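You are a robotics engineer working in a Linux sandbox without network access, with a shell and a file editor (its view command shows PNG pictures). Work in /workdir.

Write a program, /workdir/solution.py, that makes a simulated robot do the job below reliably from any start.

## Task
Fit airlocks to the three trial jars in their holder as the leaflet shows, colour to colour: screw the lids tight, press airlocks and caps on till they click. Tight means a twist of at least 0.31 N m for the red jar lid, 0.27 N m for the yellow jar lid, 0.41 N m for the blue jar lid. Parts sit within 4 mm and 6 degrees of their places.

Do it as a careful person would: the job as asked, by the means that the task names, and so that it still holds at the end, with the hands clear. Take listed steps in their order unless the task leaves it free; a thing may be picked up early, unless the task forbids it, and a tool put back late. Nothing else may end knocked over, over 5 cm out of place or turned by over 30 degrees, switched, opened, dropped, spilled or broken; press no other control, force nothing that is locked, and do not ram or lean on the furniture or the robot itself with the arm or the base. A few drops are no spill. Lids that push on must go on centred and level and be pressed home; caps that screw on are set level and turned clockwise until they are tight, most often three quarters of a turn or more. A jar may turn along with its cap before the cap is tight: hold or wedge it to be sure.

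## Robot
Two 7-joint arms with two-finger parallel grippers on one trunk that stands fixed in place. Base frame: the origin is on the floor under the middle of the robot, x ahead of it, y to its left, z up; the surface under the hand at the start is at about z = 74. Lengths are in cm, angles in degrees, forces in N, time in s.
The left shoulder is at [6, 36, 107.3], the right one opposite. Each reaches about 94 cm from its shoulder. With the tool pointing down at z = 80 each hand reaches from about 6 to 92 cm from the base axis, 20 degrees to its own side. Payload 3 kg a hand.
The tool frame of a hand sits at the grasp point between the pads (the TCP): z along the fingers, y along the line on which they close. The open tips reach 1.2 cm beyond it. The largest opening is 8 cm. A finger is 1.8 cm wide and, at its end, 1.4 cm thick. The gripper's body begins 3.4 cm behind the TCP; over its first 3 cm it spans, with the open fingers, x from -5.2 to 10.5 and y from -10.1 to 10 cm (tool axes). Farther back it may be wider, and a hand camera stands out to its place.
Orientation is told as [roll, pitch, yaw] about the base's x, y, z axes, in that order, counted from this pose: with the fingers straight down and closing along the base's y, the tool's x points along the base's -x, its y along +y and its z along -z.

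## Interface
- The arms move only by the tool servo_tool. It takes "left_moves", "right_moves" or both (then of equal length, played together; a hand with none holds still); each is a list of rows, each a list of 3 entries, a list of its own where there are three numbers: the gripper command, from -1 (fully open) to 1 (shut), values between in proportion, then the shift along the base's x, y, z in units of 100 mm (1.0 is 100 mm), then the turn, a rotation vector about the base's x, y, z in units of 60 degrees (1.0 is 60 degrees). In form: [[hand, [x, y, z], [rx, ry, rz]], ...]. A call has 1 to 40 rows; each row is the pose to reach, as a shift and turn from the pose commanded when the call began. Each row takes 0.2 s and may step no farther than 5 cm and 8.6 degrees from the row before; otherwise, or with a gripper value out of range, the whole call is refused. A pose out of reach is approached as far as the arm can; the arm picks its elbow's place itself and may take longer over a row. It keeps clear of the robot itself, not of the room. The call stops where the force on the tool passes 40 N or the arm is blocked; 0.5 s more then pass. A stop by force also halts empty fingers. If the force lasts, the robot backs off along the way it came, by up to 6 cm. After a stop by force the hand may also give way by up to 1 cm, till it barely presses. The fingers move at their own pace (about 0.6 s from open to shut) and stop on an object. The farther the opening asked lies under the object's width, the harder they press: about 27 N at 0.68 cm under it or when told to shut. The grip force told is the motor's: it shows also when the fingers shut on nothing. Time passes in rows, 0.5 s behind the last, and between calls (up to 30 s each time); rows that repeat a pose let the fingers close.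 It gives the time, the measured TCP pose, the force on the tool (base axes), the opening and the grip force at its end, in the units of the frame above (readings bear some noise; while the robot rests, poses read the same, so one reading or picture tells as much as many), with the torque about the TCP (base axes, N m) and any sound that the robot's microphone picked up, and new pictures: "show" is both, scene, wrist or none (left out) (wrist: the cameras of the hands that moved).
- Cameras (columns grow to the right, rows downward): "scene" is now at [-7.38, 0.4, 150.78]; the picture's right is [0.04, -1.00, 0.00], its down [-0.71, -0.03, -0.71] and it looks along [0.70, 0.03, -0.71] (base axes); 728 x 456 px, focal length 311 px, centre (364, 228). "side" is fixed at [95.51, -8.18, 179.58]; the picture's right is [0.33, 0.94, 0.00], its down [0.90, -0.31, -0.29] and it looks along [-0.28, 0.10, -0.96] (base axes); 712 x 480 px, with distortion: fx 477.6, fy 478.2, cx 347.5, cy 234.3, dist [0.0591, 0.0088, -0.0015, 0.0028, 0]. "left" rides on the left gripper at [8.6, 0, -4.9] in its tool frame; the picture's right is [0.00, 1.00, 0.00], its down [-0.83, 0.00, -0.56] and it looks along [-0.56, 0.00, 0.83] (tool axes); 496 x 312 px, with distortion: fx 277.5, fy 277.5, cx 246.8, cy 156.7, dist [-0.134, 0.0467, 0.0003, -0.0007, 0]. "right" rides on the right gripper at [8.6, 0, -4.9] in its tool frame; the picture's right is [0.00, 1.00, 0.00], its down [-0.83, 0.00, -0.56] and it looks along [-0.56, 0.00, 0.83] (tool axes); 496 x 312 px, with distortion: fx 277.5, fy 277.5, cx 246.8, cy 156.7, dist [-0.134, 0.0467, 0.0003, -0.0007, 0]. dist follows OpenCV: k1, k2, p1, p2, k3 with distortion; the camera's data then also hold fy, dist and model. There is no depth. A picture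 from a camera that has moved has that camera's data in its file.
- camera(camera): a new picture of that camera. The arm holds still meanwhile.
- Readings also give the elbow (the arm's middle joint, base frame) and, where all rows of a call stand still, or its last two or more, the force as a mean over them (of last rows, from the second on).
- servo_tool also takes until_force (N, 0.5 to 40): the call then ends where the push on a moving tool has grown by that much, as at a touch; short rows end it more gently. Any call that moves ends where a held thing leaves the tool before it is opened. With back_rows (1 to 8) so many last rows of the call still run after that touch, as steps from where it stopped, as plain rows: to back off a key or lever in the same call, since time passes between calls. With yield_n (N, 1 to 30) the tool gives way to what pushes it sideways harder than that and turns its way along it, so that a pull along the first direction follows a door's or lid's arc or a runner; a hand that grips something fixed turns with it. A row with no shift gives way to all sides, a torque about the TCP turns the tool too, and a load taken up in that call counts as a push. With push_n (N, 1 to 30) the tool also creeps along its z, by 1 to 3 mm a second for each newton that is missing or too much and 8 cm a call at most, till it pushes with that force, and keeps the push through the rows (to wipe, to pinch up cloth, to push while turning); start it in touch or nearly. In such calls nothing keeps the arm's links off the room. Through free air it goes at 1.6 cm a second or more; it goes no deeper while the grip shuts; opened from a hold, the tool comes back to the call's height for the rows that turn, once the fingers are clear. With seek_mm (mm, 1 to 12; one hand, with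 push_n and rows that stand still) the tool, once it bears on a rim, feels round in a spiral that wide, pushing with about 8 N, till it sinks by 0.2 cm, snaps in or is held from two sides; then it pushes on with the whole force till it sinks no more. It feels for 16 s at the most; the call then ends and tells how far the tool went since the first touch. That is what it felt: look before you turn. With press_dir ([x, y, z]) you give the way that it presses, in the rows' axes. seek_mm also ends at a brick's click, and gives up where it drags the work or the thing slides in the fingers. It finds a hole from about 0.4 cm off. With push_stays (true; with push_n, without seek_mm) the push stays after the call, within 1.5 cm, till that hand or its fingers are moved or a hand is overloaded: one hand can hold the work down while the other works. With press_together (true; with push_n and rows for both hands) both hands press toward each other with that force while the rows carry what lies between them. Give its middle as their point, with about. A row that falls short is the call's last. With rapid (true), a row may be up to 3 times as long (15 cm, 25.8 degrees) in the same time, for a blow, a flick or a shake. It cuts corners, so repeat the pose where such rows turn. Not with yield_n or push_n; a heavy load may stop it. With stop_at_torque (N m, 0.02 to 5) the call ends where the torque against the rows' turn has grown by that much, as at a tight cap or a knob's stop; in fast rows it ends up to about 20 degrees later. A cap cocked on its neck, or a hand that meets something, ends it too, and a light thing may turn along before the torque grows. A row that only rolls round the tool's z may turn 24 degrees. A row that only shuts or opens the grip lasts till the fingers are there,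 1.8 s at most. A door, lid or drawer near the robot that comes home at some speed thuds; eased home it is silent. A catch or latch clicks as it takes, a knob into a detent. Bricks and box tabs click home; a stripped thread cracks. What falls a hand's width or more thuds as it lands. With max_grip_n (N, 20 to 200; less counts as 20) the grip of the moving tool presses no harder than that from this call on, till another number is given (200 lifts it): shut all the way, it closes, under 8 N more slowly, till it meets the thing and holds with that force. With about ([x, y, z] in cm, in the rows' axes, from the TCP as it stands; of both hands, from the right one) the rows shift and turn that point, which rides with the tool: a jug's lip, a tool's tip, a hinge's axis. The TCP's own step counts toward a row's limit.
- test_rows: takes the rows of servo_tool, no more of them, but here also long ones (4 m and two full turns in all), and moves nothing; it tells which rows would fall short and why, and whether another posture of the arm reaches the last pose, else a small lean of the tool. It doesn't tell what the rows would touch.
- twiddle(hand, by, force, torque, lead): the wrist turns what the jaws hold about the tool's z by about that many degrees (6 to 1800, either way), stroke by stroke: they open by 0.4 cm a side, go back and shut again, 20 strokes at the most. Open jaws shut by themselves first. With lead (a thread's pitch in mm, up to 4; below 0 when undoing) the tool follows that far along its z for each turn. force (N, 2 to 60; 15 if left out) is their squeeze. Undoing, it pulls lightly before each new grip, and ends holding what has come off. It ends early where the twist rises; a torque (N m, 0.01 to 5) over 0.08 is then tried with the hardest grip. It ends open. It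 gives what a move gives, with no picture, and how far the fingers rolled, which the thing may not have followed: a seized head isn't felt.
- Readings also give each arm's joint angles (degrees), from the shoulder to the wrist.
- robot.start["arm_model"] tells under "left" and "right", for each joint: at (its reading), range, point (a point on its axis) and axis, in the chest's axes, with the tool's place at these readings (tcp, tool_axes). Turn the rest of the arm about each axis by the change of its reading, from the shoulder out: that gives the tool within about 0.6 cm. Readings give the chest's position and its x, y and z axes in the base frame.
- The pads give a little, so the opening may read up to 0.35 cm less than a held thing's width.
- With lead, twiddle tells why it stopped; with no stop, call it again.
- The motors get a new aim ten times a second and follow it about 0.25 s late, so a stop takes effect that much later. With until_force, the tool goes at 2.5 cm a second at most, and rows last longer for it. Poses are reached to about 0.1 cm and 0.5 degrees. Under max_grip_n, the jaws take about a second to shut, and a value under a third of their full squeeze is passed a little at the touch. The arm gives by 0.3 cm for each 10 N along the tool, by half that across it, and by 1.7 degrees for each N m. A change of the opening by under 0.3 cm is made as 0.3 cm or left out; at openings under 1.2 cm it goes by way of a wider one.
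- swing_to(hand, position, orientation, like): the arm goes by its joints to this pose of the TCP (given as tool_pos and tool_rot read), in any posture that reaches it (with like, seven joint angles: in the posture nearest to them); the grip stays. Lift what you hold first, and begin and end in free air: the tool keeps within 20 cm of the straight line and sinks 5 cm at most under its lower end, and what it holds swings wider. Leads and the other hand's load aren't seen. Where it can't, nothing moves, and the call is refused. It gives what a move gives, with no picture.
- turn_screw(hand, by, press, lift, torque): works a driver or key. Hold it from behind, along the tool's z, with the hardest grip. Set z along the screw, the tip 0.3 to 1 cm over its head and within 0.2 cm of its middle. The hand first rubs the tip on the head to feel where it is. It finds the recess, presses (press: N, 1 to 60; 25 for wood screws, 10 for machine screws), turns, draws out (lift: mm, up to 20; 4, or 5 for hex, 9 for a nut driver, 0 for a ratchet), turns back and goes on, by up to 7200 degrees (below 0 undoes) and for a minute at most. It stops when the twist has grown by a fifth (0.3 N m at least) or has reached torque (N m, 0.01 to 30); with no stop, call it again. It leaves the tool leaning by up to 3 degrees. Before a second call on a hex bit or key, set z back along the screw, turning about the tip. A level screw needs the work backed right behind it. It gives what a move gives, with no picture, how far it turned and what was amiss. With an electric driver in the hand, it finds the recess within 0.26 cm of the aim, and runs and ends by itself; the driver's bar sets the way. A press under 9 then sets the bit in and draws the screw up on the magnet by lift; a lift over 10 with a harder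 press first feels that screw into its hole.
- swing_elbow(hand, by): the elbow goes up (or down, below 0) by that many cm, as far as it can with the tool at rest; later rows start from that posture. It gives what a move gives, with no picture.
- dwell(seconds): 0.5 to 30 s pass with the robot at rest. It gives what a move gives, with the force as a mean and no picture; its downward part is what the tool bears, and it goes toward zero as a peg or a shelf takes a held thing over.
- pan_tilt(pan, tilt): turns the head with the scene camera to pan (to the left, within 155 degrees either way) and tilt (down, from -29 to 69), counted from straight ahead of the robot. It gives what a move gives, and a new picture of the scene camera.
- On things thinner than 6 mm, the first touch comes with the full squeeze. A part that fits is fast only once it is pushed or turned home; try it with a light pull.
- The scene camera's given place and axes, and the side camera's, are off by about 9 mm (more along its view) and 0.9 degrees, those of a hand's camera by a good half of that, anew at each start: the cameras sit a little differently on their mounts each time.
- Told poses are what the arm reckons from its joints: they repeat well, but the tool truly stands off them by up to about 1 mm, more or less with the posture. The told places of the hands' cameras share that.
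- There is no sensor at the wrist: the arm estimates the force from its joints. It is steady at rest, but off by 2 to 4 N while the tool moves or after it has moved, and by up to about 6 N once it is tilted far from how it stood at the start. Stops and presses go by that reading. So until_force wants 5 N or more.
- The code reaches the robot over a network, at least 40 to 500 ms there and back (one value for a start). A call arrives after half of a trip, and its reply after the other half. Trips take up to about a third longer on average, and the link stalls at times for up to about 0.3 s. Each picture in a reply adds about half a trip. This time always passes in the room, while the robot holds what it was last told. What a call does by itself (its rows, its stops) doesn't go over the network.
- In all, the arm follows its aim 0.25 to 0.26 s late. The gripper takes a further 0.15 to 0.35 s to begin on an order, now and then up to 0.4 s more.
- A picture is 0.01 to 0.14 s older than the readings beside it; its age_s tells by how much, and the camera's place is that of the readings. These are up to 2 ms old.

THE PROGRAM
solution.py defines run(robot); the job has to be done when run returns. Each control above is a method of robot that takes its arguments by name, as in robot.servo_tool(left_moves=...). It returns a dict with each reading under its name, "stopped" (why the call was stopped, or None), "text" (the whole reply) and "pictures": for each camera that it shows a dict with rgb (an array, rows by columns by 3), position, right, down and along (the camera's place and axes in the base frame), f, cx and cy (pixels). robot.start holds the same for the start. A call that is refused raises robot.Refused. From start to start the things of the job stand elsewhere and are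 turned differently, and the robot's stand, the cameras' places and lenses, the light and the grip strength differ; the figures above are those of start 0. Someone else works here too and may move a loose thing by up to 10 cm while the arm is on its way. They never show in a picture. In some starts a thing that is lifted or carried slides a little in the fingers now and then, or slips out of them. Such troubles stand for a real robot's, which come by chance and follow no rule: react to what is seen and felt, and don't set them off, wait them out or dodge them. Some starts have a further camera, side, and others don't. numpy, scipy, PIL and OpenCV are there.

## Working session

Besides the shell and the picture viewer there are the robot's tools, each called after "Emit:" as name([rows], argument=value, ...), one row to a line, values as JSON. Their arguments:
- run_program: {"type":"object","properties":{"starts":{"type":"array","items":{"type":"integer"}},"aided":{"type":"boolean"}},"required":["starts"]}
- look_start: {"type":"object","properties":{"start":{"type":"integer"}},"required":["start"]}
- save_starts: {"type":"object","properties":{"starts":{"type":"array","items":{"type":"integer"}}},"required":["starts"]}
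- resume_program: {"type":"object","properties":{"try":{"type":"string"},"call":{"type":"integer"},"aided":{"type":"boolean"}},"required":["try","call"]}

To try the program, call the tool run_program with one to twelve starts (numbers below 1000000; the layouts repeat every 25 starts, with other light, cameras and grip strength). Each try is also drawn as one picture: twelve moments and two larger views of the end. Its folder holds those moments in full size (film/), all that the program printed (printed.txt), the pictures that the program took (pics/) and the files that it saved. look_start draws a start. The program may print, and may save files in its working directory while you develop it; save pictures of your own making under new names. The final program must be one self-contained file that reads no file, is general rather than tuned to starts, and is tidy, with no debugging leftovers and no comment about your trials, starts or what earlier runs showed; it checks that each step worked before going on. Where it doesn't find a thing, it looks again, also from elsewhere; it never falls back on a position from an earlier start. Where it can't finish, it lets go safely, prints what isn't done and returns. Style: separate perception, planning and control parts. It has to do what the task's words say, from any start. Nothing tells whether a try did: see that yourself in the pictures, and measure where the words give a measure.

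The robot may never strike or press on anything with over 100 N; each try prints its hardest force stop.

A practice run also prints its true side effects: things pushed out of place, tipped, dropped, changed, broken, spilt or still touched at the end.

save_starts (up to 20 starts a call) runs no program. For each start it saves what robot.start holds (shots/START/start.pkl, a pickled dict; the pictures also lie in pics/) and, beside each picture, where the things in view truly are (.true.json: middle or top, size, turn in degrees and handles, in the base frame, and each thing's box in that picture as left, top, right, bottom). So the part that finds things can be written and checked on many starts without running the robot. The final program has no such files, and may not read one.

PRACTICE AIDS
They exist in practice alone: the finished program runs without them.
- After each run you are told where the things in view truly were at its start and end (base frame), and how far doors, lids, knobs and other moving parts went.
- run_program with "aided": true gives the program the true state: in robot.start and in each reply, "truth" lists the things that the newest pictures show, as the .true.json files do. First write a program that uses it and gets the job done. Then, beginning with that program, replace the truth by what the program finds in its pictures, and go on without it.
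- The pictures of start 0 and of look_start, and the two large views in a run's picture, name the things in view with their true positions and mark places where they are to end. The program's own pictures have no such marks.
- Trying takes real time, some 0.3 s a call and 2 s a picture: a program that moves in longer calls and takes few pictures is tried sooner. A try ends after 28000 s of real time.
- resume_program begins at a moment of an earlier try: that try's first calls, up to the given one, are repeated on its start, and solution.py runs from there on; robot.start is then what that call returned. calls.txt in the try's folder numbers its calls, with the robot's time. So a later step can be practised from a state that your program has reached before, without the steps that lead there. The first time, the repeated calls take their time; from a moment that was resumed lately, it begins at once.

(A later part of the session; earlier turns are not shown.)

View /workdir/v/a.png

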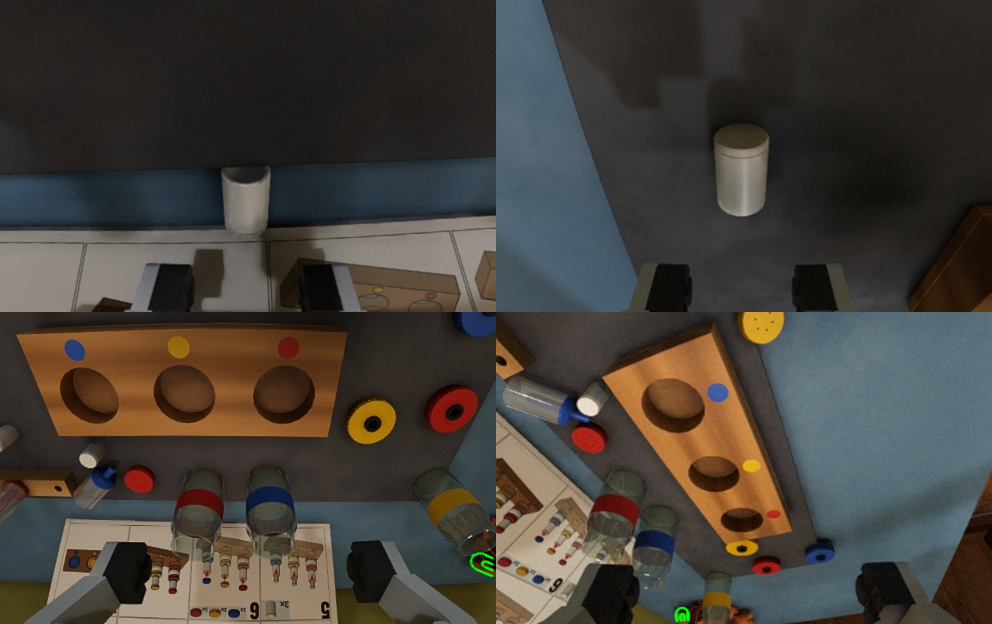

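```bash
cd /workdir && wc -l src/*.py && cat build.sh && grep -n "hollow\|upright" src/*.py | head -60
```

```text
    93 src/0_base.py
   237 src/1_kit.py
   104 src/2_view.py
   161 src/3_fit.py
   358 src/4_see.py
   182 src/5_room.py
   292 src/6_plan.py
   160 src/7_control.py
   127 src/8_cell.py
   441 src/9_job.py
  2155 total
#!/bin/bash
# build.sh [dev [extra.py]]
cd /workdir; cat src/*.py > solution.py
[ "$1" = dev ] && cat dev.py >> solution.py
[ -n "$2" ] && cat $2 >> solution.py
python3 -m py_compile solution.py && wc -l solution.py
src/1_kit.py:166:    upright: float = 0.0  # the evidence that its axis points to its closed end
src/1_kit.py:202:        return replace(self, centre=self.along(2 * self.kind.anchor), rot=self.rot * [1, -1, -1], upright=-self.upright)
src/4_see.py:6:HOLLOW = 0.22  # the hollowness from which a float's end is its open one
src/4_see.py:11:def upright_rots(low, high, step):
src/4_see.py:142:    rack = find_fixture(views, "wood", RACK_SIZE, TABLE + 2.2, area, upright_rots(-90, 90, 10), 2.5)
src/4_see.py:143:    leaning = upright_rots(-45, 45, 5) @ turn(Y, LEAFLET_LEAN)
src/4_see.py:249:    moved = best_pose(part.kind.shape(part.colour, 0.7), upright_rots(-20, 20, 10) @ part.rot,
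src/4_see.py:302:def hollowness(part, view, end):
src/4_see.py:303:    """How hollow one end (1 or -1) of a float looks, by its shading; None if the view doesn't show it well."""
src/4_see.py:324:        hollow = hollowness(part, view, end)
src/4_see.py:325:        if hollow is not None:
src/4_see.py:326:            part = replace(part, upright=part.upright + end * np.clip(1 - hollow / HOLLOW, -1.5, 1))
src/4_see.py:327:    return part.flipped() if part.upright < -0.3 else part
src/8_cell.py:80:                                  grid(np.arange(35, 95), np.arange(-45, 45)), upright_rots(-90, 90, 10), 8)
src/9_job.py:27:    part.centre, part.rot, part.upright = seen.centre, shortest_turn(part.axis, seen.axis) @ part.rot, seen.upright
src/9_job.py:35:        if part.upright > 0.4:
src/9_job.py:74:    if arm.held.upright < 0.3:  # the hand's shadow makes this view the less telling one
```

```bash
cd /workdir && cat src/9_job.py
```

```text
# ======================================================================== control: handling the parts

ENTERED = {JAR: 0.7, LID: 0.85, AIRLOCK: 0.8, FLOAT: 0.5, CAP: 0.6}  # a part this near its seat has passed the rim
TAPS = np.vstack([np.zeros(3), circles([(0, 0.24)], 6)[[0, 3, 1, 4, 2, 5]]])
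STROKE = 290  # of the wrist; two of them take a lid down its thread


def look_at_loose(bench, part, view, trusted=True):
    """Updates a loose part from a close view; tells whether it lies about as it was thought to.

    A poor sight does for a trusted part that is found right in its place.
    """
    view = unconfused(bench, part, view)
    if view.shows(part.hull()).mean() < 0.35:
        return True
    seen = see_resting(part, view)
    shift = np.linalg.norm(seen.centre - part.centre)
    least = part.kind.likely * (0.7 if trusted and shift < 0.4 else 1)
    if seen.rating < (SURE + 0.1 * (shift > 2.5) if shift > 1.5 else least):
        bench.loose.remove(part)
        bench.ghosts.append(part)
        raise Lost(f"the {part} isn't where it was", part.centre)
    seen = closed_end_up(seen, view)
    same = shift < 0.7 and angle_between(seen.axis, part.axis) < 12
    part.centre, part.rot, part.upright = seen.centre, shortest_turn(part.axis, seen.axis) @ part.rot, seen.upright
    return same


def look_closer(cell, part):
    """Makes sure of a doubtful part. A float is looked at from its ends till it is clear which is which."""
    for view in cell.look_round(part.centre, bearing(part.axis) + np.array([0, 180]), 15, 14):
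        look_at_loose(cell.bench, part, view, trusted=not part.doubtful)
        if part.upright > 0.4:
            return


def squared(held):
    """A part as the jaws leave it: if they close on its sides, it lies midway and flat between them."""
    if abs(held.axis[1]) > 0.6:
        return held
    spin = shortest_turn(held.axis, unit(held.axis * [1, 0, 1]))
    return replace(held, centre=spin @ held.centre * [1, 0, 1], rot=spin @ held.rot)


def take(cell, part, stance):
    """Grips a part and gives the arm; None where a closer look calls for another plan."""
    cell.arms[stance.side].open(stance.opening)
    arm = cell.stand_by(stance)
    position, rot = part.local(stance.position), part.rot.T @ stance.rot
    if not look_at_loose(cell.bench, part, arm.look()):
        return None
    position, rot = part.world(position), part.rot @ rot
    if cell.room(part).gap((arm.points @ rot.T + position)[None], 1)[0] < -0.15:
        return None
    stance = replace(stance, position=position, rot=rot, back=rot @ stance.rot.T @ stance.back)
    arm.move(stance.position + 0.6 * stance.back, stance.rot)
    cell.bench.loose.remove(part)
    try:
        if arm.feel(stance.position, 10) > 0.45:
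            raise Mishap(f"the hand met something on its way to the {part}")
        arm.shut(stance.grasp.width)
    except Mishap as mishap:
        let_go(arm, stance)
        raise Lost(str(mishap), part.centre) from None
    arm.held, arm.source = squared(part.in_tool(arm.position, arm.rot)), stance
    return arm


def look_at_held(arm):
    view = arm.look()
    arm.held = see_held(arm.held, view)
    if arm.held.upright < 0.3:  # the hand's shadow makes this view the less telling one
        arm.held = closed_end_up(arm.held, view.from_tool())
    return view


def let_go(arm, stance):
    arm.open(stance.opening)
    arm.move(arm.position + stance.back)


def put_aside(cell, arm):
    """Sets the held part down on a free spot, else where it came from."""
    if arm.position[2] < TABLE + 22:
        arm.move(arm.position + 3 * UP)
    look_at_held(arm)
    places = set_down(cell.bench, arm.held, arm.grasp)
    stance = best_stance({arm.side: arm.kinematics}, cell.room(), places) or arm.source
    cell.travel(arm, stance.position + 2.5 * UP, stance.rot, stance.joints)
    arm.feel(stance.position - 0.9 * UP, 6, 0.2)
    part = arm.load
    let_go(arm, stance)
    cell.bench.loose.append(cell.bench.settled(part))


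def look_at_stack(cell, colour, view):
    if not follow_base(cell.bench, colour, view):
        raise Mishap(f"the {colour} stack isn't as it was left")


def wound_back(arm, stance):
    """The same stance with the wrist turned back as far as it goes, ready to screw a lid on."""
    joints = np.r_[stance.joints[:6], arm.kinematics.wound]
    spin = arm.kinematics.forward(joints)[1][0] @ stance.rot.T
    spin = shortest_turn(spin @ UP, UP) @ spin
    middle = stance.position + stance.rot @ arm.held.centre
    return replace(stance, position=middle + spin @ (stance.position - middle), rot=spin @ stance.rot, joints=joints)


def line_up(cell, arm, colour):
    """Brings the held part over its seat, by pictures that show both.

    Gives the stance that seats it, and how far over that stance it would meet a rim.
    """
    kind, stance = arm.held.kind, None
    for _ in range(5):
        if not stance:
            places = at_seat(cell.bench.seat(kind, colour), arm.grasp)
            stance = best_stance({arm.side: arm.kinematics}, cell.room(), places)
            if not stance:
                raise Mishap(f"the {arm.held} can't be fitted as it is held")
            stance = wound_back(arm, stance) if kind is LID else stance
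            cell.stand_by(stance)
            rise = (stance.position + stance.rot @ arm.held.centre - cell.bench.seat(kind, colour).centre)[2]
        look_at_stack(cell, colour, look_at_held(arm).without([arm.load.hull(0.1)]))
        tilt = angle_between(arm.load.axis, UP)
        rot = shortest_turn(arm.load.axis, UP) @ arm.rot
        position = cell.bench.seat(kind, colour).centre + rise * UP - rot @ arm.held.centre
        if tilt > 7 or np.linalg.norm(position - stance.position) > 1.0:
            stance = None
            continue
        settled = tilt < 2.5 and np.linalg.norm((position - arm.position)[:2]) < 0.3
        stance = replace(stance, position=position, rot=rot)
        if settled:
            return stance, TOUCH[kind] - rise
        arm.move(position + stance.back - UP, rot)
    raise Mishap(f"the {arm.held} can't be lined up with its seat")


def lower_in(cell, arm, colour):
    """Lowers the held part into its seat, tapping round about where it meets a rim. Gives the stance."""
    kind = arm.held.kind
    if np.linalg.norm(arm.load.centre - cell.bench.seat(kind, colour).centre) < ENTERED[kind]:
        return arm.source
    arm.move(arm.position + 3 * UP)
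    for spread in (1, 1.9):
        stance, touch = line_up(cell, arm, colour)
        for tap in TAPS[int(spread > 1):] * spread:
            arm.move(stance.position + tap + (touch + 0.45) * UP, stance.rot)
            arm.feel(stance.position + tap - (kind is not FLOAT) * 0.3 * UP, 7, 0.3)
            if arm.position[2] - stance.position[2] < ENTERED[kind]:
                return stance
            arm.move(np.r_[arm.position[:2], stance.position[2] + touch + 0.45])
        arm.move(stance.position + stance.back)
    raise Mishap(f"the {arm.held} doesn't go into its seat")


def screw_down(arm, seat):
    """Turns the held lid down its thread in two strokes, with a new grip wherever the old one won't do."""
    centred = replace(arm.held, centre=0.45 * UP)
    for _ in range(2):
        back = np.degrees(abs(arm.joints[6] - arm.kinematics.wound))
        if back > 18 or np.linalg.norm(arm.held.centre[:2]) > 0.35:
            arm.open(7.4)
            arm.roll(-back)
            arm.move(seat.centre + 0.8 * UP)
            arm.shut(2 * LID.widest)
            arm.held = centred
        arm.roll(STROKE, push_n=9)


def press_home(cell, arm, part):
    """Presses on a part's top with the fingertips till it clicks, or bears the full push at its place."""
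    tips = replace(across(part.kind, part.kind.half + 1.2, 0), width=2.0)
    stance = best_stance({arm.side: arm.kinematics}, cell.room(), at_seat(part, tips))
    if not stance:
        raise Mishap(f"the {part} can't be pressed home")
    arm.open(tips.width)
    cell.travel(arm, stance.position + 2.5 * UP, stance.rot, stance.joints)
    for force, step in ((8, 0.3), (22, 0.08), (30, 0.08)):
        if not cell.link.clicked:
            short = arm.feel(stance.position - 2 * UP, force, step)
    arm.move(stance.position + 3 * UP)
    if not cell.link.clicked and abs(short - 2) > 0.2:
        raise Lost(f"the {part} doesn't click", part.centre)


def check_fitted(cell, arm, colour):
    """Looks whether a stack's top part sits as it should; from above, where a first picture leaves a doubt."""
    part = cell.bench.stacks[colour][-1]
    for view in chain([arm.look()], cell.look_round(part.centre, (0, 120, 240), -10, 17)):
        if see_fitted(part, [view]).seen:
            return look_at_stack(cell, colour, view)
    cell.bench.stacks[colour].pop()
    raise Lost(f"the {part} isn't seen in its place", part.centre)


def fit_held(cell, arm, colour):
    """Fits the held part to a stack."""
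    kind, cell.link.clicked = arm.held.kind, False
    stance = lower_in(cell, arm, colour)
    seat = cell.bench.seat(kind, colour)
    if kind in (AIRLOCK, CAP) and not cell.link.clicked:
        arm.feel(arm.position - 1.6 * UP, 22, 0.08)
        if not cell.link.clicked and not see_fitted(seat, [arm.look()]).seen:
            raise Mishap(f"the {seat} sits askew")
    try:
        if kind is LID:
            screw_down(arm, seat)
    finally:
        let_go(arm, stance)
    if kind in (AIRLOCK, CAP) and not cell.link.clicked:
        press_home(cell, arm, seat)
    cell.bench.stacks[colour].append(seat)
    check_fitted(cell, arm, colour)


def twist_tight(upper, lower, lid, ahead):
    """Turns a lid in small steps against the hand that holds its jar, till both feel enough twist."""
    def turned(degrees):
        return turn(UP, degrees) @ ahead @ tool_axes(180, 18)

    def twist():
        return (upper.read("moment")[2] - lower.read("moment")[2]) / 2

    position, need = lid.centre + 0.5 * UP, TIGHT[lid.colour]
    for _ in range(16):
        upper.move(position + 1.5 * UP, turned(20))
        if upper.feel(position, 10) > 0.4:
            raise Mishap(f"the hand met something on its way to the {lid}")
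        upper.shut(2 * LID.widest)
        idle, felt = twist(), [0.0] * 6
        for degrees in range(15, -26, -5):
            upper.move(position, turned(degrees))
            felt.append(twist() - idle)
            if np.mean(felt[-2:]) > need + 0.15 or np.mean(felt[-6:]) > need + 0.05:
                return
        upper.open(7.4)
    raise Mishap(f"the {lid} doesn't get tight")


def tighten(cell, colour):
    """Tightens a lid with the hand on its side of the robot while the other one holds the jar."""
    lid, ahead = cell.bench.stacks[colour][-1], cell.bench.holder.rot
    upper, lower = sorted(cell.arms.values(), key=lambda arm: -SIDES[arm.side] * lid.centre[1])
    if lower.position[2] > lid.centre[2] + 3:
        cell.park(lower)
    for arm in (upper, lower):
        arm.open(7.4)
    cell.travel(upper, lid.centre + 6.5 * UP, turn(UP, 20) @ ahead @ tool_axes(180, 18))
    look_at_stack(cell, colour, upper.look())
    before, grip = (lid.centre + ahead @ offset for offset in ([-10, 0, 0.5], [-0.7, 0, -2.5]))
    cell.travel(lower, before, ahead @ tool_axes(0, 90) @ HALF_ROLL)
    lower.move(grip - 4.5 * ahead[:, 0])
    try:
        if lower.feel(grip, 10) > 0.4:
            raise Mishap(f"the hand met something on its way to the {colour} jar")
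        lower.shut(2 * JAR.widest)
        twist_tight(upper, lower, lid, ahead)
    finally:
        for arm in (upper, lower):
            arm.open(7.4)
        upper.move(upper.position + 6 * UP)
        lower.move(before)
    look_at_stack(cell, colour, upper.look())


# ======================================================================== the job

STEPS = (JAR, LID, "tighten", AIRLOCK, FLOAT, CAP)
PATIENCE = 5  # mishaps that one step of one stack may have
TROUBLES = (Mishap, ValueError, IndexError, cv2.error)  # a picture that can't be worked out is a mishap, too


class Job:
    """Takes the three stacks through the leaflet's steps, all of them through one step before the next."""

    def __init__(self, robot):
        self.cell = Cell(robot)
        self.tight = set()  # lids
        self.mishaps = Counter()
        self.surveys = 0
        self.in_reach = set()  # parts that the stacks won't wall in

    @property
    def bench(self):
        return self.cell.bench

    def step_of(self, colour):
        stack = self.bench.stacks[colour] if self.bench else []
        return len(stack) + any(part in self.tight for part in stack)

    def open_steps(self):
        """The next step of each stack that is neither finished nor given up."""
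        steps = {colour: self.step_of(colour) for colour in COLOURS}
        return {colour: step for colour, step in steps.items()
                if step < len(STEPS) and self.mishaps[colour, step] < PATIENCE}

    def missing(self):
        """The (kind, colour)s that are neither fitted nor known to lie somewhere."""
        kit = Counter((kind, "white" if kind is FLOAT else colour) for kind in SEATS for colour in COLOURS)
        return list((kit - Counter((part.kind, part.colour) for part in self.bench.parts)).elements())

    def find(self, views, area):
        """Looks for the missing parts in some pictures; tells whether none is missing any more."""
        for part in find_parts(self.bench, views, self.missing(), area):
            if part.doubtful or part.kind is FLOAT and (abs(part.axis[2]) < 0.8 or part.rating < 0.7):
                with suppress(Lost):
                    look_closer(self.cell, part)
        return not self.missing()

    def survey(self):
        """Looks at the whole bench, each time from somewhat other places, and farther afield for what is missing."""
        self.surveys += 1
        views = self.cell.survey(aside=(0, 14, -14)[(self.surveys - 1) % 3])
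        area = self.bench.holder.world(grid(np.arange(-34, 38, 0.6), np.arange(-66, 66, 0.6), [0]))[:, :2]
        if not self.find(views, area):
            for spot in self.bench.holder.world(grid((-18, 16), (40, 12, -12, -40), [-2])):
                views += self.cell.look_round(spot, (0, 120, 240))
            self.find(views, area)

    def search_near(self, point):
        """Looks for the missing parts round a point, and then everywhere."""
        views, steps = list(self.cell.look_round(np.r_[point[:2], TABLE + 4], distance=30)), np.arange(-16, 16, 0.6)
        for colour in COLOURS:
            if np.linalg.norm((self.bench.seat(JAR, colour).centre - point)[:2]) < 6:
                review_stack(self.bench, colour, views)
        if len(views) < 2 or not self.find(views, point[:2] + grid(steps, steps)):
            self.survey()

    def plan_move(self, parts):
        """The first of the parts that can be taken and put aside, and the stance for it."""
        for part in parts:
            stance = plan_taking(self.cell.models, self.cell.room(part), part, moving_grasps(part.kind),
                                 partial(set_down, self.bench, part))
            if stance:
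                return part, stance, None
        return None

    def plan_fit(self, parts, colours):
        """The first of the parts that can be taken and fitted, the stance for it, and the stack that it goes to."""
        for part in parts:
            seats = {c: self.bench.seat(part.kind, c) for c in colours if part.colour in (c, "white")}
            colour = min(seats, key=lambda c: np.linalg.norm(seats[c].centre - part.centre))
            stance = plan_taking(self.cell.models, self.cell.room(part), part, fitting_grasps(part.kind),
                                 partial(at_seat, seats[colour]))
            if stance:
                return part, stance, colour
        return None

    def endangered(self):
        """The parts on the bench that the growing stacks would wall in."""
        parts = [part for part in self.bench.loose if part.centre[2] < TABLE + 8 and part not in self.in_reach]
        self.in_reach.update(part for part in parts if not walled_in(self.cell.models, self.bench, part))
        return [part for part in parts if part not in self.in_reach]

    def plan(self, kind, colours):
        """What to take next, the stance for it, and the stack that it goes to (None: it is put aside)."""
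        due = [part for part in self.bench.loose if part.kind is kind and part.colour in (*colours, "white")]
        due.sort(key=lambda part: (part.centre[2] < TABLE + 8, abs(part.axis[2]) > 0.95, -round(part.centre[2])))
        endangered = self.endangered()
        urgent = [part for part in due if part in endangered]
        neighbours = [other for other in self.bench.loose if other not in due
                      and any(np.linalg.norm(other.centre - part.centre) < 11 for part in due)]
        return (self.plan_move(part for part in endangered if part not in due)
                or self.plan_fit(urgent, colours) or self.plan_move(urgent)
                or self.plan_fit(due, colours) or self.plan_move(due + neighbours))

    def carry(self, kind, colours):
        """Moves one part, to its stack or aside."""
        plan = self.plan(kind, colours)
        if not plan:
            raise Mishap(f"no {kind.name} for the {' or '.join(colours)} stack is found and in reach")
        part, stance, colour = plan
        self.working_on = [colour] if colour else colours
        self.in_reach.discard(part)
        arm = take(self.cell, part, stance)
        if arm and colour:
            stance.grasp.cost += 0.4  # so that another one is tried if this one fails
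            fit_held(self.cell, arm, colour)
            stance.grasp.cost -= 0.4
            return
        if arm:
            put_aside(self.cell, arm)
        self.count_mishap(0.2)

    def count_mishap(self, weight=1.0):
        for colour in self.working_on:
            self.mishaps[colour, self.step_of(colour)] += weight

    def free_hands(self):
        """Puts down what the hands hold, and opens them."""
        for arm in self.cell.arms.values():
            with suppress(*TROUBLES):
                if arm.held:
                    put_aside(self.cell, arm)
            with suppress(Mishap):
                if arm.held:
                    arm.feel(np.r_[arm.position[:2], TABLE], 10)
                arm.open()

    def work(self):
        search = self.survey
        while steps := self.open_steps():
            first = min(steps.values())
            colours = self.working_on = [colour for colour, step in steps.items() if step == first]
            try:
                if search:
                    search()
                    search = None
                elif STEPS[first] == "tighten":
                    self.working_on = colours[:1]
                    tighten(self.cell, colours[0])
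                    self.tight.add(self.bench.stacks[colours[0]][-1])
                else:
                    self.carry(STEPS[first], colours)
            except TROUBLES as mishap:
                print(mishap)
                lost = isinstance(mishap, Lost)
                self.count_mishap(0.5 if lost else 1.0)
                self.free_hands()
                search = partial(self.search_near, mishap.place) if lost else self.survey

    def finish(self):
        self.free_hands()
        for arm in self.cell.arms.values():
            with suppress(Mishap):
                self.cell.park(arm)
        for colour in COLOURS:
            left = [getattr(step, "name", "lid's tightening") for step in STEPS[self.step_of(colour):]]
            print(f"{colour} stack:", f"not done: {', '.join(left)}" if left else "done")


def run(robot):
    job = Job(robot)
    try:
        job.work()
    finally:
        job.finish()
```

```bash
cd /workdir && cat src/4_see.py && sed -n 150,237p src/1_kit.py
```

```text
# ======================================================================== perception: finding things

LEVEL = dict(shift=(5, 5, 0.002), tilt=(0.01, 0.01, 20))
SEATED = dict(shift=(0.2, 0.2, 0.02), tilt=0.4)
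LIKELY, SURE = 0.33, 0.58  # ratings
HOLLOW = 0.22  # the hollowness from which a float's end is its open one
STANDING, LYING = np.eye(3)[None], turn(UP, np.arange(0, 360, 10)) @ turn(Y, 90)
SEED_HEIGHTS = {CAP: (0.8, 1.8), LID: (1.2, 2.2), JAR: (2.8, 3.8), AIRLOCK: (1.6, 2.6, 3.4), FLOAT: (1.0, 1.8, 2.6)}


def upright_rots(low, high, step):
    return turn(UP, np.arange(low, high + 1e-6, step))


def best_pose(shape, rots, centres, views, gap):
    scores = contrast(shape, rots, centres, views, gap)
    k, m = np.unravel_index(scores.argmax(), scores.shape)
    return Thing(shape, centres[k], rots[m], scores[k, m])


def find_fixture(views, tone, size, height, area, rots, window):
    """A box that stands on the table with its middle at a height, somewhere in an area."""
    def near(seed, rots, steps):
        thing = best_pose(block(tone, size, min(max(size) / 12, 2.0)), rots, seed + grid(steps, steps, [0]), views, 1.0)
        thing.shape = block(tone, size)
        fit([(thing, views, belief(**LEVEL))], (3, 2, 1, 0.5, 0.3))
        thing.rating = rate(thing, views)
        return thing

    points = np.c_[area, np.full(len(area), height)]
    seeds = peaks(points, vote(views, tone, points, window)[0], 0.25, 7, 6)
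    found = sorted((near(seed, rots, np.arange(-5, 5.1)) for seed in seeds), key=lambda thing: -thing.rating)
    found += [near(thing.centre, thing.rot[None], np.arange(-10, 10.1, 0.7)) for thing in found[:2]]
    return max(found, key=lambda thing: thing.rating, default=None)


def measure_cast(camera, views, holder):
    """Sets a camera's colour cast from the grey mat round the holder."""
    points = holder.world(grid(np.arange(-6, 16), np.arange(-29, 30), [-HOLDER_SIZE[2] / 2]))
    points = points[np.any(np.abs(holder.local(points)) > HOLDER_SIZE / 2 + 4, 1)]
    samples = []
    for view in views:
        columns, rows = np.int32(view.project(points[view.shows(points)])).T
        samples.append(np.stack(view.chroma()[:2], -1)[rows, columns])
        vars(view).pop("tones", None)
    camera.cast = np.clip(camera.cast + np.median(np.concatenate(samples), 0), -0.25, 0.25)


def calibrate(holder, views):
    """Finds the holder's exact pose and how the hands' cameras sit, from the holder and the fingers."""
    cameras = list({id(view.camera): view.camera for view in views}.values())
    for camera in cameras:
        camera.offset = np.zeros(6)
        measure_cast(camera, [view for view in views if view.camera is camera], holder)
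    fit([(holder, views, belief(**LEVEL))], (4, 2))
    close = [view.from_tool() for view in views]
    for view in close:
        view.clear = np.full_like(view.rgb[..., 0], 255)
    shape = holder_shape()
    holder.shape = shape[shape.point[:, 2] > HOLDER_SIZE[2] / 2 - 0.01]
    pads = Thing(pad_shape(views[0].opening), np.zeros(3), np.eye(3))
    fit([(holder, views, belief(**LEVEL))], (1.5, 1, 0.6, 0.4), cameras)
    fit([(holder, views, belief(**LEVEL)), (pads, close, belief(1e-4, 1e-3))], (0.35, 0.25, 0.2), cameras)
    for view in views:
        vars(view).pop("clear", None)
    holder.rating = rate(holder, views)


def find_mat(views, holder):
    """The dark mat that the holder stands on."""
    steps, play, shape = np.arange(-60, 60, 0.5), (MAT_SIZE - HOLDER_SIZE) / 2, block("mat", MAT_SIZE)
    dark = vote(views, "mat", holder.world(grid(steps, steps, [-HOLDER_SIZE[2] / 2])))[0]
    dark = np.uint8(255 * dark).reshape(len(steps), -1).T
    rim = shape[shape.point[:, 2] > 0.4 * MAT_SIZE[2]]
    poses = grid(np.arange(-play[0], play[0]), np.arange(-play[1], play[1]), np.arange(-16, 17, 2))
    inside, outside = (placed(rim.point + side * rim.outward, poses * [1, 1, 0], turn(UP, poses[:, 2]))[..., :2]
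                       for side in (-1, 1))
    scores = (View.sample(dark, 2 * (inside - steps[0])) - View.sample(dark, 2 * (outside - steps[0]))).mean(1)
    mats = [Thing(shape, np.r_[holder.world(pose)[:2], TABLE + MAT_SIZE[2] / 2], holder.rot @ turn(UP, pose[2]))
            for pose in peaks(poses, scores, -1, 2.5, 5)]
    return best_fit([(mat, belief(**LEVEL), 0) for mat in mats], views)


@dataclass
class Bench:
    """What is known of the workplace."""
    holder: Thing
    mat: Thing
    rack: Thing
    leaflet: Thing
    loose: list = field(default_factory=list)
    ghosts: list = field(default_factory=list)  # parts that a closer look didn't bear out
    stacks: dict = field(default_factory=lambda: {colour: [] for colour in COLOURS})

    @property
    def parts(self):
        return sum(self.stacks.values(), self.loose)

    @property
    def blocks(self):
        return (self.holder, HOLDER_SIZE), (self.rack, RACK_SIZE)

    def seat(self, kind, colour):
        """A part as it will stand once it is fitted to the stack of a colour."""
        hole, stack = self.holder.world(HOLES[colour]), self.stacks[colour]
        middle = stack[0].centre if stack else hole
        return Part.at(kind, "white" if kind is FLOAT else colour, np.r_[middle[:2], hole[2] + SEATS[kind]], UP)

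    def floors(self, point, doubt=0.0):
        """The heights of what a thing near a point may lie on."""
        mat, holder = (np.min(size[:2] / 2 - np.abs(thing.local(point)[:2]))
                       for thing, size in ((self.mat, MAT_SIZE), (self.holder, HOLDER_SIZE)))
        levels = TABLE + np.cumsum([0, MAT_SIZE[2], HOLDER_SIZE[2]])
        return levels[[mat < doubt, mat >= -doubt and holder < doubt, holder >= -doubt]]

    def settled(self, part):
        """A part as it comes to rest, if it is let go about level and just over its floor."""
        axis = unit(part.axis * (UP if abs(part.axis[2]) > 0.7 else 1 - UP))
        centre = np.r_[part.centre[:2], self.floors(part.centre)[0] + part.kind.reach_down(axis[2])]
        if angle_between(axis, part.axis) > 12 or abs(centre[2] - part.centre[2]) > 0.8:
            return part
        return replace(part, centre=centre, rot=shortest_turn(part.axis, axis) @ part.rot)

    def mistrust(self, part):
        """How much a pose is rated down for lying where its like has been seen wrongly."""
        return 0.1 * sum(ghost.kind is part.kind and ghost.distance(part.centre) < 0.5 for ghost in self.ghosts)

    def free(self, points, parts):
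        """Which points lie in no fixture and none of the parts, and not behind the leaflet."""
        sheet = self.leaflet.local(points)
        free = (sheet[:, 0] < -0.6) | (np.abs(sheet[:, 1]) > LEAFLET_SIZE[1] / 2 + 0.3)
        free &= np.any(np.abs(self.holder.local(points)) > HOLDER_SIZE / 2 + 0.2, 1)
        for part in parts:
            free &= part.distance(points) > 0.6
        return free


def find_fixtures(views, holder):
    """The bench, or None if one of its fixtures isn't made out."""
    area = holder.centre + grid(np.arange(-25, 45), np.arange(-50, 50), [0])
    area = area[np.any(np.abs(holder.local(area)) > HOLDER_SIZE / 2 + 3, 1), :2]
    rack = find_fixture(views, "wood", RACK_SIZE, TABLE + 2.2, area, upright_rots(-90, 90, 10), 2.5)
    leaning = upright_rots(-45, 45, 5) @ turn(Y, LEAFLET_LEAN)
    leaflet = find_fixture(views, "white", LEAFLET_SIZE, TABLE + 13.05, area, leaning, 15)
    fixtures = find_mat(views, holder), rack, leaflet
    return Bench(holder, *fixtures) if all(thing and thing.rating > 0.3 for thing in fixtures) else None


def nearest_views(views, point, count=8):
    showing = [view for view in views if view.shows(point[None])[0]]
    return sorted(showing, key=lambda view: np.linalg.norm(view.position - point))[:count]


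def rests(kind, bench, point):
    """The ways to rest flat near a point: (rotations, height of the middle)."""
    floors = bench.floors(point, 1.5)
    ways = [(STANDING, floor + kind.half) for floor in floors if kind is not AIRLOCK]
    ways += [(LYING, floor + kind.widest) for floor in floors if kind.half > kind.widest]
    if kind is AIRLOCK and np.all(np.abs(bench.rack.local(point)[:2]) < RACK_SIZE[:2] / 2 + 2):
        ways.append((STANDING, TABLE + 5.3))  # with its stem in the rack
    return [(rots, z) for rots, z in ways if kind is JAR or abs(z + kind.anchor * rots[0, 2, 2] - point[2]) < 2.2]


def guess_poses(kind, colour, seed, bench, views):
    """Likely poses of a part whose colour lies at the seed, each with the belief in it."""
    shape, guesses = kind.shape(colour, 0.7).moved(-kind.anchor * UP), []
    steps = np.linspace(-1, 1, 9) * (2.4 if kind is JAR else 1.2)
    for rots, z in rests(kind, bench, seed):
        centres = grid(seed[0] + steps, seed[1] + steps, [z + kind.anchor * rots[0, 2, 2]])
        guesses.append((best_pose(shape, rots, centres, views, 0.3), belief((1, 1, 0.01), (0.05, 0.05, 20))))
    axes = directions(240, -0.45) if kind is AIRLOCK else directions(80, 0)
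    rots, centres = np.array([frame_along(axis) for axis in axes]), seed + grid(*[[-0.6, 0, 0.6]] * 3)
    lowest = centres[:, 2:] - kind.anchor * axes[:, 2] - kind.reach_down(axes[:, 2])
    floors = bench.floors(seed, kind.half + 2)
    scores = contrast(shape, rots, centres, views, 0.3) - 0.15 * np.abs(lowest - np.clip(lowest, floors[0], floors[-1]))
    for axis in peaks(axes, scores.max(0), -1, 0.6, 3 if kind is AIRLOCK else 1):
        k = np.argmax(axes @ axis)
        guesses.append((Thing(shape, centres[scores[:, k].argmax()], rots[k]), belief(1, 15)))
    guesses = [(Part.at(kind, colour, pose.centre - kind.anchor * pose.rot[:, 2], pose.rot[:, 2]), firm)
               for pose, firm in guesses]
    return guesses + [(part.flipped(), firm) for part, firm in guesses if kind is JAR and part.axis[2] < 0.5]


def explain(kind, colour, seed, bench, views):
    """Poses that might explain the pictures at a seed. Those that float or sink are rated down."""
    views = nearest_views(views, seed)
    for guess, firm in guess_poses(kind, colour, seed, bench, views):
        part, before = best_fit([(guess, firm, 0)], views), LIKELY - 0.015
        while before + 0.015 < part.rating < SURE:  # a fit that is still gaining goes on
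            part, before = best_fit([(part, firm, 0)], views), part.rating
        lowest = part.centre[2] - kind.reach_down(part.axis[2])
        gap = min(abs(lowest - floor) for floor in bench.floors(part.centre, kind.half + 1))
        part.rating -= 0 if firm[2, 2] > 10 else 0.03 + min(0.15 * gap, 0.12)
        part.rating -= bench.mistrust(part)
        yield part


def candidates(bench, views, kind, colour, count, area):
    """Poses for parts of one sort, from the patches of their colour that no known part accounts for."""
    points = np.concatenate([np.c_[area, np.full(len(area), TABLE + z)] for z in SEED_HEIGHTS[kind]])
    points[np.all(np.abs(bench.holder.local(points)[:, :2]) < HOLDER_SIZE[:2] / 2, 1), 2] += HOLDER_SIZE[2]
    points = points[bench.free(points, bench.parts)]
    known = [part.hull(0.3) for part in bench.parts if part.colour == colour]
    known += [bench.holder.world(hole + DOT + circles([(0, 1.2)])) for hole in HOLES.values()]
    rest = [view.without(known) for view in views]
    inner, shown = vote(rest, colour, points, kind.patch)
    patch = (inner - vote(rest, colour, points, 2.2 * kind.patch)[0]) * (shown >= 2)
    found = []
    for seed in peaks(points, patch, 0.02, 2.5, 30 if kind is FLOAT else 8):
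        sure = [part for part in found if part.rating > SURE]
        if len(peaks(np.array([part.centre for part in sure]), np.ones(len(sure)), 0, 2, count)) == count:
            break
        if bench.free(seed[None], sure)[0]:
            found += explain(kind, colour, seed, bench, rest)
    return found


def find_parts(bench, views, wanted, area):
    """The parts of the wanted (kind, colour)s that lie in an area; they are added to the bench."""
    missing, found = list(wanted), []
    for kind in SEED_HEIGHTS:
        colours = [colour for sort, colour in wanted if sort is kind]
        pool = [part for colour in dict.fromkeys(colours)
                for part in candidates(bench, views, kind, colour, colours.count(colour), area)]
        for part in sorted(pool, key=lambda part: -part.rating):
            apart = all(other.distance(part.along(kind.half / 4)) > 0.3 for other in bench.parts)
            if (kind, part.colour) in missing and part.seen and apart and bench.free(part.centre[None], [])[0]:
                missing.remove((kind, part.colour))
                found.append(part)
                bench.loose.append(part)
    return found


def unconfused(bench, part, view):
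    """A view without the things that may hide a loose part or be taken for it."""
    far = np.linalg.norm(part.centre - view.position)
    hulls = [other.hull() for other in bench.parts if other is not part
             and (other.kind is part.kind is FLOAT or np.linalg.norm(other.centre - view.position) < far - 2)]
    for thing, size in bench.blocks:
        eye, middle = thing.local(np.array([view.position, part.centre]))
        if not np.any((eye * middle > 0) & (np.minimum(abs(eye), abs(middle)) > size / 2)):
            hulls.append(thing.world(corners(-size / 2, size / 2)))
    return view.without(hulls)


def see_resting(part, view):
    """A part on the bench, as a close view shows it. It may have rolled or been pushed a little."""
    level, steps = belief((0.5, 0.5, 0.01), (0.1, 0.1, 10)), np.arange(-4, 4.1, 0.4)
    moved = best_pose(part.kind.shape(part.colour, 0.7), upright_rots(-20, 20, 10) @ part.rot,
                      part.centre + grid(steps, steps, [0]), [view], 0.3)
    starts = [(part, 0), (replace(part, centre=moved.centre, rot=moved.rot), 0.05)]
    if part.kind in (JAR, AIRLOCK) and abs(part.axis[2]) < 0.7:
        starts.append((part.flipped(), 0.12))
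    trials = [(start, level, handicap) for start, handicap in starts] + [(part, belief(0.5, 8), 0.15)]
    if part.kind is AIRLOCK and 0.08 < abs(part.axis[2]) < 0.95:  # it leans, and may have sunk
        hinge = unit(np.cross(UP, part.axis)) * np.sign(part.axis[2])
        trials += [(replace(start, centre=start.centre - 0.05 * degrees * UP, rot=turn(hinge, degrees) @ start.rot),
                    belief(0.5, 8), 0.1) for start, _ in starts[:2] for degrees in (6, 14)]
    return best_fit(trials, [view])


def see_held(held, view):
    """A part between the fingers, in the tool's frame. Only a clear sight makes it count as slid or swung."""
    down = unit(-view.tool[1][2] * [1, 0, 1] + 1e-6)
    starts = [(0, slide, 1.5, 0.25) for slide in (0, 0.7, 1.4, 2.2, 3)]
    end_on = abs(held.axis @ unit(held.centre - LENS))
    if end_on < 0.85:  # beyond that a swing can't be told; it shows best on a long part seen from its side
        handicap = 0.17 if held.kind is AIRLOCK and end_on < 0.7 else 0.35
        starts += [(swing, slide, 8, handicap) for swing, slide in product((0, -14, 14, -32, 32, -52, 52), (0, 1))]
    trials = [(replace(held, centre=turn(Y, swing) @ held.centre + slide * down, rot=turn(Y, swing) @ held.rot),
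               belief((0.4, 0.04, 0.4), (0.7, doubt, 0.7)), handicap) for swing, slide, doubt, handicap in starts]
    unmoved, views = (held, belief((0.05, 0.03, 0.05), 0.7), 0), [view.from_tool()]
    near = best_fit([unmoved], views)
    seen = near if near.rating > 0.75 else best_fit([unmoved] + trials, views)
    return seen if seen.rating > SURE else near if near.rating > LIKELY else held


def see_fitted(part, views):
    """A part of a stack, where it should sit."""
    return best_fit([(part, belief(**SEATED), 0)], nearest_views(views, part.centre))


def follow_base(bench, colour, view):
    """Updates what the next part of a stack goes on. False if the view shows that it isn't there."""
    stack = bench.stacks[colour]
    base, firm = bench.holder, belief((0.1, 0.1, 0.002), (0.01, 0.01, 0.2))
    if stack:
        parts = [part for part in stack if part.kind in (LID, AIRLOCK)] or stack
        first, *rest = (part.shape.moved(part.centre - stack[0].centre) for part in parts)
        base, sight = Thing(sum(rest, first), stack[0].centre, np.eye(3)), unit(parts[0].centre - view.position)
        doubt, steep = 0.15 if rest else 0.3, np.clip(-1.5 * sight[2], 0.2, 1)  # a flat view tells little of distance
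        firm = belief((steep * doubt, doubt, 0.02), 0.4, turn(UP, bearing(sight)))
    if view.shows(base.world(base.shape.point)).mean() < 0.2:
        return True
    seen = best_fit([(base, firm, 0)], [view])
    if seen.rating > LIKELY:
        for thing in stack or [base]:
            thing.centre = np.r_[seen.centre[:2], thing.centre[2]]
    return seen.rating > 0.2


def hollowness(part, view, end):
    """How hollow one end (1 or -1) of a float looks, by its shading; None if the view doesn't show it well."""
    def light(points):
        return np.log(view.sample(view.smooth, view.project(points)).mean(1) + 0.02)

    middle, normal = part.along(end * FLOAT.half), end * part.axis
    sight = unit(view.position - middle)
    aside = unit(np.cross(normal, sight) + 1e-6)
    face = np.array([np.cross(aside, normal), aside])
    rim, inner = (circles([(0, radius)], 24)[:, :2] for radius in (0.95, 0.55))
    shown = view.shows(middle + rim @ face) & view.shows(middle + inner @ face)
    if normal @ sight < 0.4 or shown.sum() < 14:
        return None
    rim, inner = rim[shown], inner[shown]
    inside = light(middle + inner @ face)
    nearer, across = np.linalg.lstsq(np.c_[inner, np.ones(len(inner))], inside, rcond=None)[0][:2]
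    return (np.mean(np.abs(light(middle + rim @ face) - inside)) + abs(across) - nearer) / 2


def closed_end_up(part, view):
    """A part with its axis toward its closed end, if it is a float, by all that has been seen of its ends."""
    for end in (1, -1) if part.kind is FLOAT else ():
        hollow = hollowness(part, view, end)
        if hollow is not None:
            part = replace(part, upright=part.upright + end * np.clip(1 - hollow / HOLLOW, -1.5, 1))
    return part.flipped() if part.upright < -0.3 else part


def follow_holder(bench, guess, views):
    """Finds the holder anew near a guess and takes the stacks along."""
    old, holder = bench.holder, replace(bench.holder, centre=guess.centre, rot=guess.rot)
    fit([(holder, views, belief(**LEVEL))], (3, 1.5, 0.6, 0.3))
    if rate(holder, views) > LIKELY:
        bench.holder = holder
        for part in sum(bench.stacks.values(), []):
            part.centre = holder.world(old.local(part.centre))


def review_stack(bench, colour, views):
    """Strikes off a stack's lid or jar if it has gone, and looks whether its next part has been left on it."""
    stack = bench.stacks[colour]
    if len(nearest_views(views, bench.seat(LID, colour).centre)) < 3:
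        return
    while stack and see_fitted(stack[:2][-1], views).rating < 0.3:
        del stack[len(stack[:2]) - 1:]
    for kind in list(SEATS)[len(stack):][:1]:
        seat, leans = bench.seat(kind, colour), ((0, 0), (0, 15), (120, 15), (240, 15))
        views, steps = nearest_views(views, seat.centre, 5), np.arange(-3, 3.1, 0.4)
        perched = [replace(seat, centre=seat.along(share * TOUCH[kind]), rot=turn(UP, heading) @ turn(Y, lean))
                   for share in (0.4, 1) for heading, lean in leans]
        if kind is AIRLOCK:  # it may also have toppled and lie on the lid
            lying = best_pose(seat.shape, LYING, seat.along(-0.7) + grid(steps, steps, [0]), views, 0.3)
            perched.append(replace(seat, centre=lying.centre, rot=lying.rot))
        part = best_fit([(seat, belief(**SEATED), 0)] + [(start, belief(0.6, 10), 0.05) for start in perched], views)
        if part.rating - bench.mistrust(part) > kind.likely + 0.04 and bench.free(part.centre[None], bench.loose)[0]:
            home = kind in (JAR, FLOAT) and np.linalg.norm(part.centre - seat.centre) < 0.5
            (stack if home else bench.loose).append(seat if home else part)
                      (None, ((-1.34, 1.62), (-1.33, 1.62)), False),
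                      ("any", ((-1.34, 1.62), (3.88, 1.62)), True),
                      ("faint", ((-1.34, 0.54), (2.12, 0.54), (2.56, 0.33)), True)),
               rims=(), patch=1.8, likely=0.36, anchor=-1.9, hidden=(-2.13, -1.34))
FLOAT = Kind("float", ((-1.65, 1.05), (1.65, 1.05)), marks=((None, ((-1.6, 1.06), (1.63, 1.06)), True),),
             rims=((1.63, 1.05), (-1.6, 1.02)), patch=1.8, likely=0.5)
CAP = Kind("cap", ((-0.6, 1.95), (0.6, 1.95)), marks=((None, ((-0.56, 1.93), (0.56, 1.93)), True),),
           rims=((0.57, 1.92),), patch=3.2, likely=0.45)
SEATS = {JAR: 2.8, LID: 8.0, AIRLOCK: 11.0, FLOAT: 12.2, CAP: 14.6}  # fitted middles, over the holder's top
TOUCH = {JAR: 2.6, LID: 1.15, AIRLOCK: 1.85, FLOAT: 4.35, CAP: 0.9}  # how far over its seat a part meets a rim


@dataclass(eq=False)
class Part(Thing):
    kind: Kind = None
    colour: str = None
    upright: float = 0.0  # the evidence that its axis points to its closed end

    @classmethod
    def at(cls, kind, colour, centre, axis):
        return cls(kind.shape(colour), np.array(centre, float), frame_along(unit(axis)), 0.0, kind, colour)

    @property
    def axis(self):
        return self.rot[:, 2]

    @property
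    def seen(self):
        return self.rating > self.kind.likely

    @property
    def doubtful(self):
        return self.rating < self.kind.likely + 0.1

    def along(self, height):
        return self.centre + height * self.axis

    def distance(self, points):
        """How far the points lie outside of it; below 0 inside."""
        local = self.local(points)
        radius, height = np.hypot(local[..., 0], local[..., 1]), local[..., 2]
        near = np.inf
        for (low, first), (high, second) in pairwise(self.kind.profile):
            out, over = radius - max(first, second), np.maximum(low - height, height - high)
            near = np.minimum(near, np.where((out > 0) & (over > 0), np.hypot(out, over), np.maximum(out, over)))
        return near

    def hull(self, margin=0.0):
        return self.world(circles([(t + np.sign(t) * margin, r + margin) for t, r in self.kind.profile], 16))

    def flipped(self):
        """End for end, with its colour in the same place."""
        return replace(self, centre=self.along(2 * self.kind.anchor), rot=self.rot * [1, -1, -1], upright=-self.upright)

    def in_tool(self, position, rot):
        return replace(self, centre=(self.centre - position) @ rot, rot=rot.T @ self.rot)

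    def in_world(self, position, rot):
        return replace(self, centre=rot @ self.centre + position, rot=rot @ self.rot)

    def __str__(self):
        return f"{self.colour} {self.kind.name}"


# ======================================================================== the hand

# Boxes (low corner, high corner) in the tool frame; a finger's y counts from its pad.
FINGER = np.array([[[-0.9, 0, 0.3], [0.9, 1.6, 1.2]], [[-0.9, 0, -0.9], [0.9, 2.0, 0.3]],
                   [[-1.1, 0, -3.4], [1.1, 2.6, -0.9]]])
PALM = np.array([[[-2.2, -10.1, -7.0], [2.2, 10.1, -3.4]], [[-3.2, -10.3, -14.5], [3.2, 10.3, -7.0]],
                 [[-5.3, -1.8, -7.6], [-2.2, 1.8, -4.0]], [[7.8, -1.5, -7.8], [11.1, 1.5, -4.2]],
                 [[2.2, -0.8, -8.2], [8.0, 0.8, -6.0]], [[-4.6, -4.6, -20.0], [4.6, 4.6, -10.5]]])
LENS, SIGHT = np.array([8.6, 0, -4.9]), unit([-0.56, 0, 0.83])


def finger_boxes(opening):
    one = FINGER + opening / 2 * Y
    return np.concatenate([one, np.sort(one * [1, -1, 1], axis=1)])


def pad_shape(opening):
    """The tip and the back of each black pad, on the side that faces the camera."""
    tips = [((0.88, side * (opening / 2 + y), 0.93), Y, UP) for side in (-1, 1) for y in np.linspace(0.25, 0.7, 6)]
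    backs = [((0.88, side * (opening / 2 + 0.92), z), UP, side * Y) for side in (-1, 1) for z in np.linspace(0, 0.7, 6)]
    point, tangent, outward = map(np.array, zip(*tips, *backs))
    return Shape(point, tangent, np.tile([X, 0 * X], (len(point), 1, 1)), outward, np.full(len(point), "black"))
```

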